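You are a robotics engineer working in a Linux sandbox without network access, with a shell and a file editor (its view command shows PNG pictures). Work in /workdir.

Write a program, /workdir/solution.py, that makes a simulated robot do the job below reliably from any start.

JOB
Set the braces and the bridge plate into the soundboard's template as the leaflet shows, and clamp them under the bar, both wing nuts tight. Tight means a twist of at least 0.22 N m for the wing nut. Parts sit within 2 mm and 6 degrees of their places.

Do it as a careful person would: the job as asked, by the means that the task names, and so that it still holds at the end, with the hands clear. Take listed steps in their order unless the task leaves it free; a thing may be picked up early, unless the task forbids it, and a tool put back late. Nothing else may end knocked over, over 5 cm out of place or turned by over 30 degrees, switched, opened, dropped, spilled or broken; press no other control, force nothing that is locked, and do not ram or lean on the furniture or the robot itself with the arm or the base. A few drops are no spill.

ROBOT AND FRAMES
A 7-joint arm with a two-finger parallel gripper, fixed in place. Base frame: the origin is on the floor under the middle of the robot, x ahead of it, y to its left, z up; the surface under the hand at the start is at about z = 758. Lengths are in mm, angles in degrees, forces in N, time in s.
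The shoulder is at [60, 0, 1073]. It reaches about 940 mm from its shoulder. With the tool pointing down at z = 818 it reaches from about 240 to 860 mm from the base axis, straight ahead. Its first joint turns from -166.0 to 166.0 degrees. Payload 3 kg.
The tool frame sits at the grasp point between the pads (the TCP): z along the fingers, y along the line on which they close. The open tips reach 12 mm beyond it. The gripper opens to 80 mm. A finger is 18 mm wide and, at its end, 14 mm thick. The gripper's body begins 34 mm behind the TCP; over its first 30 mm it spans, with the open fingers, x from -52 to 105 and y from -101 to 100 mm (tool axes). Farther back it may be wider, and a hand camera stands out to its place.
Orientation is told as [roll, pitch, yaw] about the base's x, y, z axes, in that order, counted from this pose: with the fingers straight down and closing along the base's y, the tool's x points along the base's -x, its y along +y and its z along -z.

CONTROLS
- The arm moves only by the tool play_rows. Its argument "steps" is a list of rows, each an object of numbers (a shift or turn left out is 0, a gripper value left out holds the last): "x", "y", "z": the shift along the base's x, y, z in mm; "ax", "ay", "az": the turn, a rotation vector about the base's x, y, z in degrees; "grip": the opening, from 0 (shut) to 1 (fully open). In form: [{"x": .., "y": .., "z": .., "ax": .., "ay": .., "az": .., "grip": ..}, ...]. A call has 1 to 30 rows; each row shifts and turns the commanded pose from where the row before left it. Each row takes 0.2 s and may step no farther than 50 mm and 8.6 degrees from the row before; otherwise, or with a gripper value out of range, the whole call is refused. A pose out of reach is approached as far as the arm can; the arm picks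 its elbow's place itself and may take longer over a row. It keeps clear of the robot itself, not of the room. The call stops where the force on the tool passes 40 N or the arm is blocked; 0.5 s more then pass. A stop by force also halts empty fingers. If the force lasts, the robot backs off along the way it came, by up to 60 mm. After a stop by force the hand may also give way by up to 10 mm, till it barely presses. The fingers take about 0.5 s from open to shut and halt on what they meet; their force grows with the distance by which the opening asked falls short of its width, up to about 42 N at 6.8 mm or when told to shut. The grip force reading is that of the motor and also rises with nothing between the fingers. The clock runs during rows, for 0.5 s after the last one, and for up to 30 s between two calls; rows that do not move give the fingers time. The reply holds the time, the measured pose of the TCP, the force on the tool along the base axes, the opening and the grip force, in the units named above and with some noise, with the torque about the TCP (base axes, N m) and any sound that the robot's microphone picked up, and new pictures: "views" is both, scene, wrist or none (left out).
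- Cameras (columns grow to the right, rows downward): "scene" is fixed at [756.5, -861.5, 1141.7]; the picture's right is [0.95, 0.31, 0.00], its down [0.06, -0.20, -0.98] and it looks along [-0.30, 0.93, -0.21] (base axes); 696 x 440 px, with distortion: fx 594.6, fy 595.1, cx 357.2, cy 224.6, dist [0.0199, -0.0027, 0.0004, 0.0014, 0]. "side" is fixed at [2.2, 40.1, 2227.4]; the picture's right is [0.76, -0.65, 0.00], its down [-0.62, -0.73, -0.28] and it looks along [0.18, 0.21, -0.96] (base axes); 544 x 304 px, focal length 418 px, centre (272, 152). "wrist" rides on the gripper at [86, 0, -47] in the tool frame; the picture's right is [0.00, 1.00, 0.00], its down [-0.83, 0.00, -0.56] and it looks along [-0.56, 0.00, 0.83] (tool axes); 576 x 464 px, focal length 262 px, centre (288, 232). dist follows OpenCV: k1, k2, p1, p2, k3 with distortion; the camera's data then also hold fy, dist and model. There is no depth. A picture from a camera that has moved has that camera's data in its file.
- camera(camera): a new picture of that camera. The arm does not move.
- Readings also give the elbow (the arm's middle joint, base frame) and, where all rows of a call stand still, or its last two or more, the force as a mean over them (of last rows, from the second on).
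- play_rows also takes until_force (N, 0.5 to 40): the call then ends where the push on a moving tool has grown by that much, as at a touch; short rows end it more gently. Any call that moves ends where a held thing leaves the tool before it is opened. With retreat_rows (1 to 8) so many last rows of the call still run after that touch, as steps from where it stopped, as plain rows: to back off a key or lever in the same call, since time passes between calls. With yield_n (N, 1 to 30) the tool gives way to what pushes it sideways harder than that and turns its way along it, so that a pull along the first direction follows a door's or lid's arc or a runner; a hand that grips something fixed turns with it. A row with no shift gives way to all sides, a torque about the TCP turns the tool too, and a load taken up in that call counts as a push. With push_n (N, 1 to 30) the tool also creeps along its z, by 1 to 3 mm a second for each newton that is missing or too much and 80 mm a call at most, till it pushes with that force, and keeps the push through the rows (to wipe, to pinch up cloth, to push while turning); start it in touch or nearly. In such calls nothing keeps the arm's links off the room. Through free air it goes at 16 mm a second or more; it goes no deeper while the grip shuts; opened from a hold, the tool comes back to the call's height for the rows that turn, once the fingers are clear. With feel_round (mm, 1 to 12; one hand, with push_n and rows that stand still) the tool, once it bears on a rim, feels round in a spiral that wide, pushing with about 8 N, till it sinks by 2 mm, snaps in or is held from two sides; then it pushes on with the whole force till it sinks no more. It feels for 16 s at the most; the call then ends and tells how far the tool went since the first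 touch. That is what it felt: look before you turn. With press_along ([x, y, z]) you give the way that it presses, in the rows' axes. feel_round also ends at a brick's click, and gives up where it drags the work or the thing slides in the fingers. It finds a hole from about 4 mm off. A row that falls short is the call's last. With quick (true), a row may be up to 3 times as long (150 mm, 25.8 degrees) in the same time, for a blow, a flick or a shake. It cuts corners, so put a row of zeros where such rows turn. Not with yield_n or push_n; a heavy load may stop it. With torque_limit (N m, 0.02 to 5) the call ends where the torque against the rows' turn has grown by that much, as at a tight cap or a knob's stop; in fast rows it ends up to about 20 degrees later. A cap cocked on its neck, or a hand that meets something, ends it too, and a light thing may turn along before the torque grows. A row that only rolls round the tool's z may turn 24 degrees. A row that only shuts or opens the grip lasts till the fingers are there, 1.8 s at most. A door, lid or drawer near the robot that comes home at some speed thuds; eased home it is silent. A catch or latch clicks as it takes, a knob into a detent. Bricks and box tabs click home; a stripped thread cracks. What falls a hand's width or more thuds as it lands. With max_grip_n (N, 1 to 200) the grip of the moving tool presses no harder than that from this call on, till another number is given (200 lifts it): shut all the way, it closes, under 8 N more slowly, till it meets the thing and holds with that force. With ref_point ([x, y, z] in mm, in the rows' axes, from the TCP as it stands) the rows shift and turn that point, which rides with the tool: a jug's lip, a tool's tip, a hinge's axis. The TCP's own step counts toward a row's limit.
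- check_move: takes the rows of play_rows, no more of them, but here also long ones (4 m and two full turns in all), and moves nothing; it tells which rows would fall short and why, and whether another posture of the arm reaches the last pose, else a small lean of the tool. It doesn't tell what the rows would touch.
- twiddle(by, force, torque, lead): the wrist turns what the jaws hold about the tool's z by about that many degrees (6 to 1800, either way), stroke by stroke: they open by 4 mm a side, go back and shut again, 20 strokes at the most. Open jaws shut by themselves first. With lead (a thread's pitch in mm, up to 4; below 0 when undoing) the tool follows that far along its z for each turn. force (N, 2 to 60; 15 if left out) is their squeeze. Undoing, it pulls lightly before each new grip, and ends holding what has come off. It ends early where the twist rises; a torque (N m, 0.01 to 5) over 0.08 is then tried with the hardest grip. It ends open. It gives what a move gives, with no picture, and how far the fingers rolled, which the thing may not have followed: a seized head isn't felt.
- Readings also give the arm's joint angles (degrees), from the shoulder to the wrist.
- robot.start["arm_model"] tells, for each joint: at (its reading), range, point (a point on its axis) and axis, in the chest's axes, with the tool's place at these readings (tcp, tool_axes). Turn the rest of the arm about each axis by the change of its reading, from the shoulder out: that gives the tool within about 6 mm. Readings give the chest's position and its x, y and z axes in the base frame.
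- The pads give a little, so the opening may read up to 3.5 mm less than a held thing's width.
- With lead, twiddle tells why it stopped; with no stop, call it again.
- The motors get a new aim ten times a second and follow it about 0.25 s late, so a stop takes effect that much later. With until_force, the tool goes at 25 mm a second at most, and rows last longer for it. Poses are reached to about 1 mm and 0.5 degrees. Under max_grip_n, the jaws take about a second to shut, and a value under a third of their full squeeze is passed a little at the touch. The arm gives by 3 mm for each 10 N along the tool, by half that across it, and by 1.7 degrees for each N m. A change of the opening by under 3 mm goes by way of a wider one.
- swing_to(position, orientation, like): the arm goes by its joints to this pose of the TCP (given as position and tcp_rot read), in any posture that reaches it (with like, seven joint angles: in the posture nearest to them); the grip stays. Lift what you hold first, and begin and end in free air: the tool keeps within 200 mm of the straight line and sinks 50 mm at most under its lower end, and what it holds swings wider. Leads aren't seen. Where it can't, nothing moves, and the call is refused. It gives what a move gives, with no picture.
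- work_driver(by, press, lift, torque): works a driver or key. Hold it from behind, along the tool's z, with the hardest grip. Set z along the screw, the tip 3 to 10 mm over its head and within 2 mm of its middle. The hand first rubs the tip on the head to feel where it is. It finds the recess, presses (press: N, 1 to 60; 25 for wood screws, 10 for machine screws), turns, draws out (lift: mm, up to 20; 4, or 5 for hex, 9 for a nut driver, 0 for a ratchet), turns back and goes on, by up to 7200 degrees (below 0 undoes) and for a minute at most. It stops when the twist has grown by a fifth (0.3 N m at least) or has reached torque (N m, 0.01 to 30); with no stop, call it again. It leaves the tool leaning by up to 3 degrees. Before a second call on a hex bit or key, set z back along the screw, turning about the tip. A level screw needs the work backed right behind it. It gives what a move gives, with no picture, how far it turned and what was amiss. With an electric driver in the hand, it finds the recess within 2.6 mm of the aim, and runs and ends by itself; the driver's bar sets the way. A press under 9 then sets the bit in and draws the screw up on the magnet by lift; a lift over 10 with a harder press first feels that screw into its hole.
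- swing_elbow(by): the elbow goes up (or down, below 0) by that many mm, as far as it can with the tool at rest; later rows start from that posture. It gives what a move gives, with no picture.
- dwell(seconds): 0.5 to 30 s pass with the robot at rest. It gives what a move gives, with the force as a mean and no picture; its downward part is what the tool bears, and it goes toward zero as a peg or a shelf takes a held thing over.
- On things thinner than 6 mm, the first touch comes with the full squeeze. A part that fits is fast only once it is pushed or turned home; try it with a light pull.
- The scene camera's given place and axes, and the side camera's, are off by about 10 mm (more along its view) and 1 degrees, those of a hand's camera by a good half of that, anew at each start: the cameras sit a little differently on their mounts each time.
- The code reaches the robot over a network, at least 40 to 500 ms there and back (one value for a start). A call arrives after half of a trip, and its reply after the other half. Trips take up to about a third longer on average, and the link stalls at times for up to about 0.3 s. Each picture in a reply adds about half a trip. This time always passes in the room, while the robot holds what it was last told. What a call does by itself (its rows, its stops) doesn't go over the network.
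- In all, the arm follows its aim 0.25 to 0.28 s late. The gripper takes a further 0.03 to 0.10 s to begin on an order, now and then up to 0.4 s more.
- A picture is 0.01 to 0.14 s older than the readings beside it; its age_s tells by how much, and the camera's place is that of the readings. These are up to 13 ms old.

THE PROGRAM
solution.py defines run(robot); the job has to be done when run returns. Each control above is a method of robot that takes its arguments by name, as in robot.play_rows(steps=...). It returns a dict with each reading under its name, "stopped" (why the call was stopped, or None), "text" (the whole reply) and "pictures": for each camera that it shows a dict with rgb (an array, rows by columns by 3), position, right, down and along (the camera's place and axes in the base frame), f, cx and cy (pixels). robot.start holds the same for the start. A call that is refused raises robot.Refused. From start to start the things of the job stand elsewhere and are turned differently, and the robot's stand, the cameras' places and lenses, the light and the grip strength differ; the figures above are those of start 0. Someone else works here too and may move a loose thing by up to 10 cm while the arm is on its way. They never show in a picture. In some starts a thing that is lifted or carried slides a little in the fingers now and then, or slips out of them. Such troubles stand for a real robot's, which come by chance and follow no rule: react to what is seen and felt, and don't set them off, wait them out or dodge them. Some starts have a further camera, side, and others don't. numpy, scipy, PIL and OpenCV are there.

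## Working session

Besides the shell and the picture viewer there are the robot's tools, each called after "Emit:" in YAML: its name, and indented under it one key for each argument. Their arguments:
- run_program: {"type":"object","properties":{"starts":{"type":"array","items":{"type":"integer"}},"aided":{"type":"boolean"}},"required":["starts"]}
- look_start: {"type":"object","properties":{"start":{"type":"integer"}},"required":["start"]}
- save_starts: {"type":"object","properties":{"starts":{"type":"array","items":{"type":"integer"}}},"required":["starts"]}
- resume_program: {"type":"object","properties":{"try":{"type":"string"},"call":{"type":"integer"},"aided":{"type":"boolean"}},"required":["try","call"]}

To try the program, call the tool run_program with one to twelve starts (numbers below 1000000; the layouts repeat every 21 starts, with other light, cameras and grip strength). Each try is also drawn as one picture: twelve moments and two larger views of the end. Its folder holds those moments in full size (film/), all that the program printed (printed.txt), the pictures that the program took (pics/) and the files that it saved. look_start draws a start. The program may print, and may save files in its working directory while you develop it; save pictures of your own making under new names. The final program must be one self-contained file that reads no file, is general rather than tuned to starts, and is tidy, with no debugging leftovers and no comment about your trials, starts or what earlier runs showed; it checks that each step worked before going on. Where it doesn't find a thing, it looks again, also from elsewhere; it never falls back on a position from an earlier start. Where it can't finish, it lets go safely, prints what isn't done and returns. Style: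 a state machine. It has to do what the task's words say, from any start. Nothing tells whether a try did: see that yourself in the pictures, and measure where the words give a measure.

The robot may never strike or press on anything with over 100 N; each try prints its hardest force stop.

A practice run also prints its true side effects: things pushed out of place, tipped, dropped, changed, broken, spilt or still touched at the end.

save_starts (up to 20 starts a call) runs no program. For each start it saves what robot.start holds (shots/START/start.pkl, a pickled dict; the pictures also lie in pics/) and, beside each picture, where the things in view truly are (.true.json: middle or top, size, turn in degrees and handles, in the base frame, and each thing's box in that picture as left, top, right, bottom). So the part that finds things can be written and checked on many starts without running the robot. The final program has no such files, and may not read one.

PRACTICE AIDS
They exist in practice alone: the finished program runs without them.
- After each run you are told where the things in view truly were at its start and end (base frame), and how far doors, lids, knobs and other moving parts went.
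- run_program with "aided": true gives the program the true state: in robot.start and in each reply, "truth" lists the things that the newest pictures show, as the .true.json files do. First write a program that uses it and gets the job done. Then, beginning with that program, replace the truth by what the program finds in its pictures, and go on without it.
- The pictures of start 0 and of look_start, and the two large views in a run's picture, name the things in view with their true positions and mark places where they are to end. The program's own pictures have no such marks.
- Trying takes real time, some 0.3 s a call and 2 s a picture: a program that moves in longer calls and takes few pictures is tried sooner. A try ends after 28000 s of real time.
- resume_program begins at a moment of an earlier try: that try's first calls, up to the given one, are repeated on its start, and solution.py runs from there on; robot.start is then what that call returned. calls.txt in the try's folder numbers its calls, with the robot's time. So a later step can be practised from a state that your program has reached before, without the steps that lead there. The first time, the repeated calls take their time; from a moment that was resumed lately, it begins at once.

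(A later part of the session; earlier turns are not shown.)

View /workdir/dev/t.png

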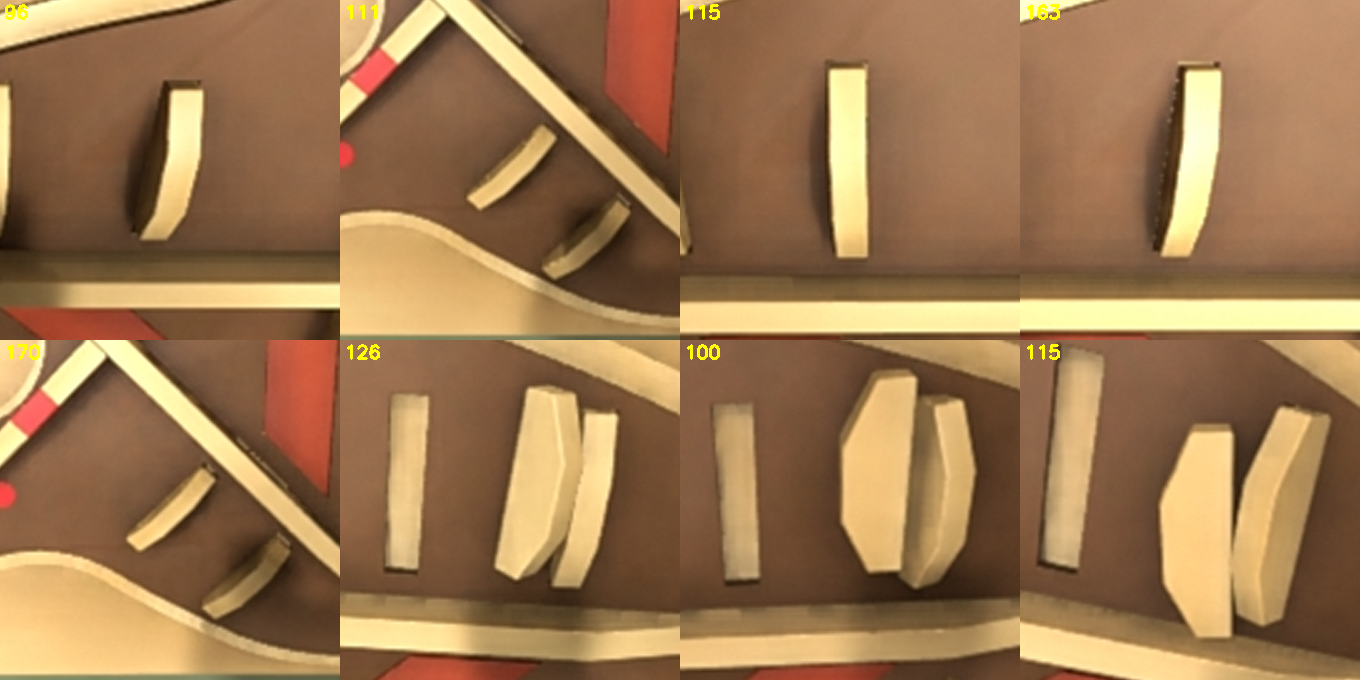

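```bash
cd /workdir && ls dev/src && wc -l dev/src/* && cat dev/src/60_job.py
```

```text
10_model.py
20_view.py
30_fit.py
35_trace.py
40_plan.py
50_arm.py
60_job.py
  311 dev/src/10_model.py
  242 dev/src/20_view.py
  291 dev/src/30_fit.py
   96 dev/src/35_trace.py
  500 dev/src/40_plan.py
  139 dev/src/50_arm.py
  563 dev/src/60_job.py
 2142 total
# ---------------------------------------------------------------------------- the job

# Poses of the hand: x, y, z, heading, pitch.
CALIBRATION_POSES = [(0, -40, 250, 90, 15), (-30, -20, 170, 170, 10), (40, 0, 140, 90, 28),
                     (40, -70, 130, 90, -10), (100, -20, 170, 10, 10)]
SURVEY_POSES = [(250, -170, 250, 90, 12), (460, -170, 250, 80, 12), (450, 60, 250, 70, 12),
                (260, 70, 250, 80, 12), (-240, -150, 250, 90, 12), (-400, -150, 250, 105, 12),
                (-330, 40, 250, 110, 12)]
BOARD_POSES = [(-110, -50, 170, 90, 18), (0, 40, 170, 90, 18), (110, -50, 170, 90, 18),
               (0, -170, 170, 90, 12)]
SEARCH_SHIFTS = [(0, 0, 0, 0, 0), (50, 40, -40, -25, 5), (-50, 40, -40, 25, 5)]
NOTCH_TRIALS = [(0, 0), *circle(1.0, 4), *circle(1.6, 8)[1::2]]
PARKING_POSE = (0, -60, 330, 90, 0)
LOOKING_GAP = 70.0
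TURNING_GAP = 50.0
NEAR_SEAT = (1.5, 1.5, 2, 2, 2, 1)
MAX_SETBACKS = 10
MAX_ROUNDS = 16
MAX_STROKES = 20
NUT_SEAT = BLOCK_TOP + CLAMP.height
TIGHT = 0.4
LIGHT_GRIP, FULL_GRIP = 7, 200


def seats_for(kind, seat):
    """The poses in which a part fits its seat."""
    yaws = range(0, 360, 30) if kind is NUT else (0,) if kind.mark or kind is PLATE else (0, 180)
    return [seat @ pose(yaw=yaw) for yaw in yaws]


def offset_from(thing, seat):
    """How far the ends and the top of a part are from a seat at most, along x, y and z."""
    kind = thing.kind
    points = [(-kind.length / 2, 0, 0), (kind.length / 2, 0, 0), (0, 0, kind.height)]
    return np.abs(apply(thing.pose, points) - apply(seat, points)).max(0)


def is_seated(thing, seat):
    kind = thing.kind
    if kind is NUT or kind.toppled_from:
        return False
    return min(offset_from(thing, way).max() for way in seats_for(kind, seat)) < (3 if kind is CLAMP else 1.8)


def approach_height(kind):
    """How high above its seat a part is clear of what it has to go into."""
    return {BLUE: 23, CLAMP: STUD_TOP - BLOCK_TOP + 8}.get(kind, 10)


class Job:
    """A state machine. Each state is a method that does its work and returns the next state."""

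    def __init__(self, robot):
        self.arm = Arm(robot)
        self.steps = [*SLOTS, (CLAMP, CLAMP_SEAT), *((NUT, pose(x, 0, STUD_TOP)) for x in STUD_X)]
        self.slack_nuts = []    # the nuts on the studs that have yet to be found tight
        self.bench = None
        self.views = []
        self.part = self.grasp = self.slide = None
        self.hold = None        # the tool's pose in the frame of the part that it holds
        self.trail = []         # poses round which the part in work is to be looked for
        self.sources = {}       # for each kind, where a part of it was lifted from
        self.in_doubt = False   # whether the parts in the slots need a look
        self.setbacks = self.rounds = self.surveys = 0

    def run(self):
        state = self.find_board
        while state:
            try:
                state = state()
            except (Trouble, self.arm.robot.Refused) as trouble:
                print(f'{state.__name__}: {trouble}')
                self.setbacks += 1
                if state == self.finish:
                    break
                state = self.recover if self.setbacks <= MAX_SETBACKS else self.finish
        undone = [kind.name for kind, _ in self.steps] + ['tightening a wing nut'] * len(self.slack_nuts)
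        if undone:
            print('Not done:', ', '.join(undone))

    # ------------------------------------------------------------------------ helpers

    @property
    def held(self):
        return Thing(self.part.kind, self.arm.tool @ inv(self.hold))

    def travel(self, goal, gap=None):
        """Takes the hand to a pose, gently if it holds something."""
        arm = self.arm
        hand = np.r_[BODY_POINTS, finger_points(round(arm.gap)), finger_points(gap or 0)]
        if self.bench is None:
            path = arc(arm.aim, goal, arm.shoulder)
        elif self.hold is None:
            path = plan_route(arm.aim, goal, self.bench.room(), arm.shoulder, hand, 45)
        else:
            load = Thing(self.part.kind, inv(self.hold)).underside
            path = plan_route(arm.aim, goal, self.bench.room(), arm.shoulder, np.r_[hand, load], 20)
            self.trail += [tool @ inv(self.hold) for tool in path]
        arm.follow(path, [gap])
        arm.raise_elbow()

    def look_from(self, poses):
        views = []
        for tool in poses:
            self.travel(drawn_in(tool, self.arm.shoulder, self.bench and self.bench.room()), FULL_GAP)
            views.append(self.arm.look())
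        return views

    def look_round(self, place, span, sides=(-55, 55)):
        """Views from above of a stretch of some length along a pose's x axis."""
        yaw = bearing(place[:3, 0])
        heading = min((yaw, yaw + 180), key=lambda heading: abs(
            wrist_turn(hand_pose(*place[:3, 3], heading), self.arm.shoulder)))
        return self.look_from([pose(*place[:3, 3], heading) @
                               hand_pose(15 - 0.2 * span + 40 * (side == 0), side, 60 + 0.3 * span, 0)
                               for side in sides])

    def hover(self, hold):
        """Comes above a way to touch the part, and makes sure that the part is still there."""
        tool, room, fingers = self.part.stance @ hold, self.bench.room(), finger_points(LOOKING_GAP)
        height = next((h for h in (50, 65) if room.admits(raised(tool, h), fingers, 5)), 80)
        self.trail = [self.part.pose]
        self.travel(raised(tool, height), LOOKING_GAP)
        view = self.arm.look()
        slack = (0, 1, 0, 0, 0, 1) if self.part.kind is CLAMP else (1.5, 1.5, 0, 0, 0, 2)
        seen, support = fit(self.part, [view], slack, (6, 3, 1.5))
        if support < 0.15 / (1 if self.part.kind is NUT else 1 + self.setbacks):
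            raise Trouble(f'the {self.part.kind.name} is not where it was')
        self.part.pose = seen.pose
        self.surveys = 0
        return seen.stance @ hold

    def come_near(self, tool, gap):
        """Sets the opening, and comes down to just above all that lies round the fingers' goal."""
        arm = self.arm
        above = raised(tool, 6 - self.bench.room().headroom(apply(tool, finger_points(gap)), 8))
        arm.set_gap(gap)
        arm.follow([*line(arm.aim, above, 20), above])
        arm.correct(above, 0.7)

    def come_down(self, tool, gap):
        self.come_near(tool, gap)
        self.arm.lower(tool[2, 3], 5, 5)
        if self.arm.tool[2, 3] > tool[2, 3] + 3:
            raise Trouble('something is in the way of the fingers')
        self.arm.correct(tool, 0.9)

    def check_grip(self):
        if not -3.6 < self.arm.gap - self.grasp.width < (4 if self.grasp.aside else 1.5):
            raise Trouble(f'the {self.part.kind.name} is not between the fingers')

    def let_go(self):
        self.trail = [self.held.pose]
        self.arm.set_gap(self.grasp.width + 2 * RELEASE_SLACK)
        self.hold = None
        self.arm.rise(40)

    def step_done(self, thing):
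        self.bench.seated.append(thing)
        self.steps.pop(0)
        self.trail = []
        self.setbacks = self.rounds = 0

    def candidates(self):
        """The loose things that the next step can use."""
        return [thing for thing in self.bench.loose if thing.kind in postures(self.steps[0][0])]

    # ------------------------------------------------------------------------ looking

    def find_board(self):
        arm = self.arm
        azimuth = bearing(arm.tool[:3, 3] - arm.shoulder)
        board = spot_board(arm.first_view) if not self.setbacks else None
        for radius, turn in product((420, 540), (0, 35, -35, 70, -70, 105, -105)):
            if board is not None:
                break
            place = arm.shoulder + apply(pose(yaw=azimuth + turn), (radius, 0, 0))
            self.travel(hand_pose(*place, azimuth + turn, 10))
            board = spot_board(arm.look())
        if board is None:
            raise Trouble('the template is not seen')
        arm.adopt(board, arm.stated_mount)
        return self.calibrate

    def calibrate(self):
        self.views = self.look_from([hand_pose(*numbers) for numbers in CALIBRATION_POSES])
        self.arm.adopt(*calibrate(self.views, self.arm.board))
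        return self.survey

    def survey(self):
        """Looks over the whole bench, each time from other places."""
        shift = SEARCH_SHIFTS[self.surveys % len(SEARCH_SHIFTS)]
        poses = SURVEY_POSES + (BOARD_POSES if self.bench else [])
        views = self.views + self.look_from([hand_pose(*np.add(numbers, shift)) for numbers in poses])
        self.views = []
        self.surveys += 1
        self.bench = self.bench or Bench(views)
        wanted = [kind for kind, _ in self.steps]
        self.bench.update(views, wanted)
        if len(self.candidates()) == wanted.count(wanted[0]):
            return self.choose
        found = []
        for trail in filter(None, [self.trail, *self.bench.leads()]):
            near = near_views(views, np.mean([place[:3, 3] for place in trail], axis=0))
            if len(near) > 1:
                found.append(trace(wanted[0], trail, near, self.bench.terrain()))
        if not found:
            return self.choose
        self.part = max(found, key=lambda pair: pair[1])[0]
        self.trail = [self.part.pose]
        return self.search

    def search(self):
        """Looks closely round the trail for the next step's part."""
        kind, seat = self.steps[0]
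        points = np.array([place[:3, 3] for place in self.trail])
        middle = pose(*points.mean(0)[:2], min(points[:, 2].min(), 30), bearing(self.trail[-1][:3, 0]))
        span = min(kind.length + norm(np.ptp(points[:, :2], axis=0)) + 30, 330)
        views = self.look_round(middle, span, (-70, 0, 70))
        self.bench.loose = [thing for thing in self.bench.loose if thing is not self.part]
        terrain = self.bench.terrain()
        thing, support = trace(kind, self.trail, views, terrain)
        if kind is not NUT and norm((middle - seat)[:2, 3]) < 60:
            in_seat, its_support = fit(Thing(kind, seat), views, NEAR_SEAT, (7, 4, 2, 1.5))
            if its_support > support - 0.05 and can_rest(in_seat, terrain):
                thing, support = in_seat, its_support
        found = support > (0.3 if kind is NUT else 0.45)
        if found:
            self.bench.add(thing)
        return self.choose if found or self.surveys else self.survey

    def choose(self):
        """Picks the part for the next step, and the way to get hold of it."""
        self.rounds += 1
        if self.rounds > MAX_ROUNDS or not self.steps + self.slack_nuts:
            return self.finish
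        self.arm.unwind(hand_pose(*PARKING_POSE))
        if self.slack_nuts:
            return self.run_nut_down
        kind, seat = self.steps[0]
        seats, shoulder = seats_for(kind, seat), self.arm.shoulder
        rooms = {thing: self.bench.room(thing) for thing in self.candidates()}
        if not rooms:
            print(f'The {kind.name} is not found.')
            return self.survey if self.surveys < len(SEARCH_SHIFTS) else self.finish
        for thing in rooms:
            if is_seated(thing, seat):
                self.bench.loose.remove(thing)
                self.step_done(Thing(kind, seat))
                return self.choose
        if self.in_doubt:
            return self.inspect
        goals = {thing: goals_for(thing, seats, room, shoulder) for thing, room in rooms.items()}
        grasps = {thing: plan_grasp(thing, goals[thing], room, shoulder) for thing, room in rooms.items()}
        self.part = min(grasps, key=lambda thing: (
            thing.pose[2, 3] < 5, grasps[thing].cost if grasps[thing] else np.inf))
        self.grasp = grasps[self.part]
        if self.grasp and self.grasp.cost < EASY + max(5 - 3 * self.setbacks, 0):
            return self.take
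        return self.make_room(goals[self.part], rooms[self.part])

    def make_room(self, goals, room):
        """Without an easy grasp, a part that has fallen is rather lifted aside, any other slid."""
        part, shoulder, floor = self.part, self.arm.shoulder, self.bench.floor(self.part)
        has_fallen = part.pose[2, 3] > BOARD_TOP - 2 or part.kind.toppled_from
        stopovers = [place for place in clearings(part.kind, room)
                     if plan_grasp(Thing(part.kind, place), goals, room, shoulder, EASY)]

        def ease(moved):
            grasp = (plan_grasp(moved, goals, room, shoulder, EASY) or
                     has_fallen and plan_detour(moved, stopovers, room, shoulder, EASY))
            return grasp and EASY - grasp.cost

        def nearness(moved):
            gain = norm(part.pose[:2, 3] - shoulder[:2]) - norm(moved.pose[:2, 3] - shoulder[:2])
            return gain > 45 and gain

        limit = self.grasp.cost if self.grasp else np.inf
        self.grasp = plan_detour(part, stopovers, room, shoulder, limit) or self.grasp
        if self.grasp and has_fallen and self.setbacks % 3 != 2:
            return self.take
        self.slide = plan_slide(part, room, floor, shoulder, ease)
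        if not self.slide and self.grasp:
            return self.take
        self.slide = self.slide or plan_slide(part, room, floor, shoulder, nearness)
        if not self.slide:
            raise Trouble(f'the hand has no room at the {part.kind.name}')
        return self.slide_clear

    def inspect(self):
        """Any part that has left its slot is to be set again."""
        self.in_doubt, self.part, self.trail = False, None, []
        views = self.look_from([hand_pose(*numbers) for numbers in BOARD_POSES])
        for thing in self.bench.seated[::-1]:
            seen, support = fit(thing, views_of(thing, views), NEAR_SEAT)
            if support < 0.4 or not is_seated(seen, thing.pose):
                self.bench.seated.remove(thing)
                self.steps.insert(0, (thing.kind, thing.pose))
                self.trail = [thing.pose]
        return self.search if self.trail else self.choose

    # ------------------------------------------------------------------------ handling

    def slide_clear(self):
        """Slides a part that the fingers cannot get round into the open."""
        arm, part = self.arm, self.part
        slide, shift, goal = self.slide
        tool = self.hover(slide.hold)
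        self.trail += line(part.pose, goal, 5)
        if slide.play:
            self.come_down(tool, slide.gap)
            start = arm.aim
            arm.play(line(start, shift @ start, 5), until_force=8)
            arm.follow(line(arm.aim, start, 3)[:1])
        elif slide.pinch:
            self.come_down(tool, slide.gap)
            arm.grip(LIGHT_GRIP)
            arm.play(line(arm.aim, raised(shift @ arm.aim, 1), 5), until_force=8)
            arm.set_gap(slide.gap)
        else:
            self.come_near(tool, slide.gap)
            if not arm.lower(tool[2, 3] - 4, 2) or arm.tool[2, 3] > tool[2, 3] + 3:
                raise Trouble(f'the top of the {part.kind.name} is not felt')
            arm.press([arm.aim] * 4, 7)
            top = arm.aim
            for stage in line(top, shift @ top, 16):
                arm.press(line(arm.aim, raised(stage, arm.aim[2, 3] - top[2, 3]), 4), 7)
                if arm.tool[2, 3] < top[2, 3] - 3:
                    break
        arm.rise(30)
        return self.search

    def take(self):
        arm, part, grasp = self.arm, self.part, self.grasp
        self.in_doubt |= part.pose[2, 3] > BOARD_TOP + 1
        self.come_down(self.hover(grasp.hold), grasp.gap)
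        if part.kind.tilt:
            arm.lower(arm.tool[2, 3] - 4, 3, 0.7)
        arm.grip(LIGHT_GRIP if part.kind.tilt else FULL_GRIP)
        self.check_grip()
        offset = step_between(grasp.hold, inv(part.stance) @ arm.tool)
        self.hold = pose(offset[0], 0, offset[2]) @ grasp.hold
        self.bench.loose.remove(part)
        if part.kind is BLUE and offset_from(part, grasp.seat)[:2].max() < 8:
            return self.press_home
        self.sources[part.kind] = part.stance
        arm.rise(12)
        self.check_grip()
        return self.carry

    def carry(self):
        kind = self.part.kind
        if kind is NUT and not self.grasp.aside:
            stud = self.steps[0][1][:3, 3]
            turn = self.stroke_end(stud) + 180 - heading_and_lean(self.hold)[0]
            self.grasp.seat = pose(*stud, turn)
            for place in way_round_board(self.held.pose[:2, 3], stud):
                turn = bearing(place - self.arm.shoulder[:2]) + 45 - heading_and_lean(self.hold)[0]
                self.travel(pose(*place, 22, turn) @ self.hold)
        self.travel(raised(self.grasp.seat @ self.hold, approach_height(kind)))
        return self.put_aside if self.grasp.aside else {NUT: self.start_nut, BLUE: self.cross}.get(kind, self.seat)

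    def line_up(self, attempt):
        """Brings the held part just above its seat. Returns the tool's pose for the seated part."""
        arm, height = self.arm, approach_height(self.part.kind)
        if attempt:
            arm.rise(self.grasp.seat[2, 3] + height - self.held.pose[2, 3])
        self.check_grip()
        goal = self.grasp.seat @ self.hold
        above = raised(goal, height - 3)
        arm.follow([*line(arm.aim, above, 10), above])
        arm.correct(above, 0.5)
        return goal

    def put_aside(self):
        """Lets go of a part in the open, or where a toppled one tips back onto its foot."""
        kind, place = self.part.kind, self.grasp.seat
        self.arm.lower(self.line_up(0)[2, 3] - 14, 3)
        self.arm.rise(1)
        self.let_go()
        if place[2, 3] == BOARD_TOP:
            self.trail = [landing(kind, place).pose]
        return self.search

    def push_in(self, slack):
        """Lowers the held part and feels round wherever it bears on a rim. Tells whether it is down."""
        arm, goal = self.arm, self.grasp.seat @ self.hold
        tips = apply(goal, finger_points(self.part.kind.width))
        home = goal[2, 3] + max(TEMPLATE_TOP - tips[:, 2].min(), 0)
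        for _ in range(4):
            arm.lower(home - 3, 3)
            before = arm.tool[2, 3]
            if before > home + 1:
                arm.press([arm.aim] * 2, 8, feel_round=4 if self.part.kind is CLAMP else 3)
            if norm((arm.tool - goal)[:2, 3]) > 5:
                break
            if arm.tool[2, 3] < home + slack:
                return True
            if arm.tool[2, 3] > before - 1.5:
                break
        return False

    def seat(self):
        for attempt in range(3):
            self.line_up(attempt)
            if self.push_in(1 + 0.5 * attempt):
                return self.check_seated
        self.in_doubt = True
        raise Trouble(f'the {self.part.kind.name} does not go into its place')

    def cross(self):
        """Tries the blue brace on the red one at places close together, until their notches mesh.

        Slid along under load it would tip the red one over, and once it is in, lifting it may pull that out.
        """
        arm, goal = self.arm, self.line_up(0)
        for x, y in NOTCH_TRIALS:
            if x or y:
                above = pose(x, y, NOTCH_DEPTH + 3) @ goal
                arm.rise(above[2, 3] - arm.tool[2, 3])
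                arm.correct(above, 0.4)
            arm.lower(goal[2, 3] + 4, 2, 1)
            if arm.tool[2, 3] < goal[2, 3] + NOTCH_DEPTH - 2.5:
                break
        self.push_in(1)
        return self.check_seated

    def press_home(self):
        """Seats the blue brace from where it hangs at the crossing."""
        arm, goal = self.arm, self.grasp.seat @ self.hold
        for _ in range(2):
            arm.play(line(arm.aim, raised(goal, arm.tool[2, 3] - goal[2, 3]), 1.5), until_force=5)
            if self.push_in(1.5):
                return self.check_seated
        self.in_doubt = True
        raise Trouble(f'the {BLUE.name} does not go into its place')

    def check_seated(self):
        self.let_go()
        self.in_doubt |= self.steps[1][0] is CLAMP
        self.part = Thing(self.part.kind, self.grasp.seat)
        self.bench.loose.append(self.part)
        views = self.look_round(self.part.pose, min(self.part.kind.length, 230))
        seen, support = fit(self.part, views, NEAR_SEAT, (7, 4, 2, 1.5))
        return self.choose if support > 0.45 and is_seated(seen, self.part.pose) else self.search

    # ------------------------------------------------------------------------ the nuts

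    def stroke_end(self, stud):
        """The heading at which a clockwise stroke of the wrist ends."""
        return bearing(stud - self.arm.shoulder) - 45

    def start_nut(self):
        """Sets the nut on its stud and turns it under a light push until the thread takes it."""
        arm, axis = self.arm, self.grasp.seat[:2, 3]
        for attempt in range(3):
            goal = self.line_up(attempt)
            arm.lower(goal[2, 3] - 7, 3)
            if attempt:
                arm.press([arm.aim] * 2, 5, feel_round=2)
            arm.press(screw(arm.aim, axis, 180, 0, 8), 4)
            if arm.tool[2, 3] < goal[2, 3] - 3.5:
                nut = Thing(NUT, pose(*axis, self.held.pose[2, 3], bearing(self.held.pose[:3, 0])))
                arm.set_gap(TURNING_GAP)
                self.hold = None
                self.step_done(nut)
                self.slack_nuts = [thing for thing in self.bench.seated[::-1] if thing.kind is NUT]
                return self.run_nut_down
            arm.rise(approach_height(NUT))
            arm.follow(screw(arm.aim, axis, -180, 0, 8))
        raise Trouble('the wing nut does not go onto its stud')

    def run_nut_down(self):
        """Half a turn at a time, with the fingers on the hub, until the nut is tight."""
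        arm, nut = self.arm, self.slack_nuts[0]
        axis, last = nut.pose[:2, 3], self.stroke_end(nut.pose[:3, 3])

        def tool_at(turn):
            return hand_pose(*axis, NUT_SEAT + TIP + 4, last + turn)

        def turn_left():
            return (heading_and_lean(arm.aim)[0] - last + 60) % 360 - 60

        if norm(arm.tool[:2, 3] - axis) > 15 or arm.tool[2, 3] > STUD_TOP + 30:
            self.travel(raised(tool_at(90), 40), TURNING_GAP)
            arm.lower(tool_at(90)[2, 3], 5, 5)
        arm.follow(line(arm.aim, tool_at(turn_left()), 5))
        arm.correct(tool_at(turn_left()), 0.5)
        for _ in range(MAX_STROKES):
            turn = (bearing(nut.pose[:3, 0]) - last - 30) % 180 + 30
            arm.follow(screw(arm.aim, axis, turn_left() - turn, arm.aim[2, 3] - tool_at(0)[2, 3], 22.5))
            arm.play([arm.aim], [0])
            if arm.gap < NUT.width - 4:
                self.bench.seated.remove(nut)
                self.slack_nuts = []
                self.steps.insert(0, (NUT, pose(*axis, STUD_TOP)))
                self.trail = [nut.pose]
                raise Trouble('the wing nut has come off its stud')
            pace = 22.5 if nut.pose[2, 3] > NUT_SEAT + 2.5 else 9
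            tight = (arm.play(screw(arm.aim, axis, turn, turn * THREAD_PITCH / 360, pace), torque_limit=0.2)
                     and self.tighten(axis, turn_left() + 15))
            z = nut.pose[2, 3] - (turn - turn_left()) * THREAD_PITCH / 360
            nut.pose = pose(*axis, max(z, NUT_SEAT), last + turn_left())
            arm.set_gap(TURNING_GAP)
            if tight and z < NUT_SEAT + 4:
                arm.rise(45)
                self.slack_nuts.pop(0)
                return self.choose
            if tight:
                break
        raise Trouble('the wing nut does not get tight on the bar')

    def tighten(self, axis, angle):
        """Turns on in small steps, by an angle at most. Tells whether the nut is tight."""
        arm = self.arm
        for tool in screw(arm.aim, axis, max(angle, 3), 0, 3):
            if arm.reading['torque'][2] > TIGHT - 0.05 and arm.twist() > TIGHT:
                return True
            arm.follow([tool])
        return False

    # ------------------------------------------------------------------------ trouble and end

    def clear_hand(self):
        """Sets what the hand holds down where it came from, and lifts the empty hand."""
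        arm = self.arm
        if self.hold is not None and arm.gap > self.grasp.width - 3.6:
            back = self.sources[self.part.kind] @ self.hold
            self.travel(raised(back, 15))
            arm.lower(back[2, 3] - 4, 3)
            self.let_go()
        elif self.hold is not None:
            self.trail = last_stretch(self.trail, self.held.pose)
        elif arm.gap > 1:
            arm.set_gap(arm.gap + 2 * RELEASE_SLACK)
        self.hold = None
        arm.rise(max(130 - arm.tool[2, 3], 0) if self.bench else 0)

    def recover(self):
        had_part = self.hold is not None
        self.clear_hand()
        if self.bench is None:
            self.arm.adopt(np.eye(4), self.arm.stated_mount)
            return self.find_board
        self.arm.unwind(hand_pose(*PARKING_POSE))
        if self.slack_nuts:
            return self.run_nut_down
        near_first = self.steps[0][0] is NUT
        return self.search if self.trail and (had_part or self.setbacks % 2 == near_first) else self.survey

    def finish(self):
        try:
            self.clear_hand()
        except Trouble:
            self.arm.lower(TIP, 3, 5)
            self.arm.set_gap(self.arm.gap + 2 * RELEASE_SLACK)
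            self.hold = None
        if self.bench:
            self.travel(hand_pose(*PARKING_POSE), FULL_GAP)


def run(robot):
    Job(robot).run()
```

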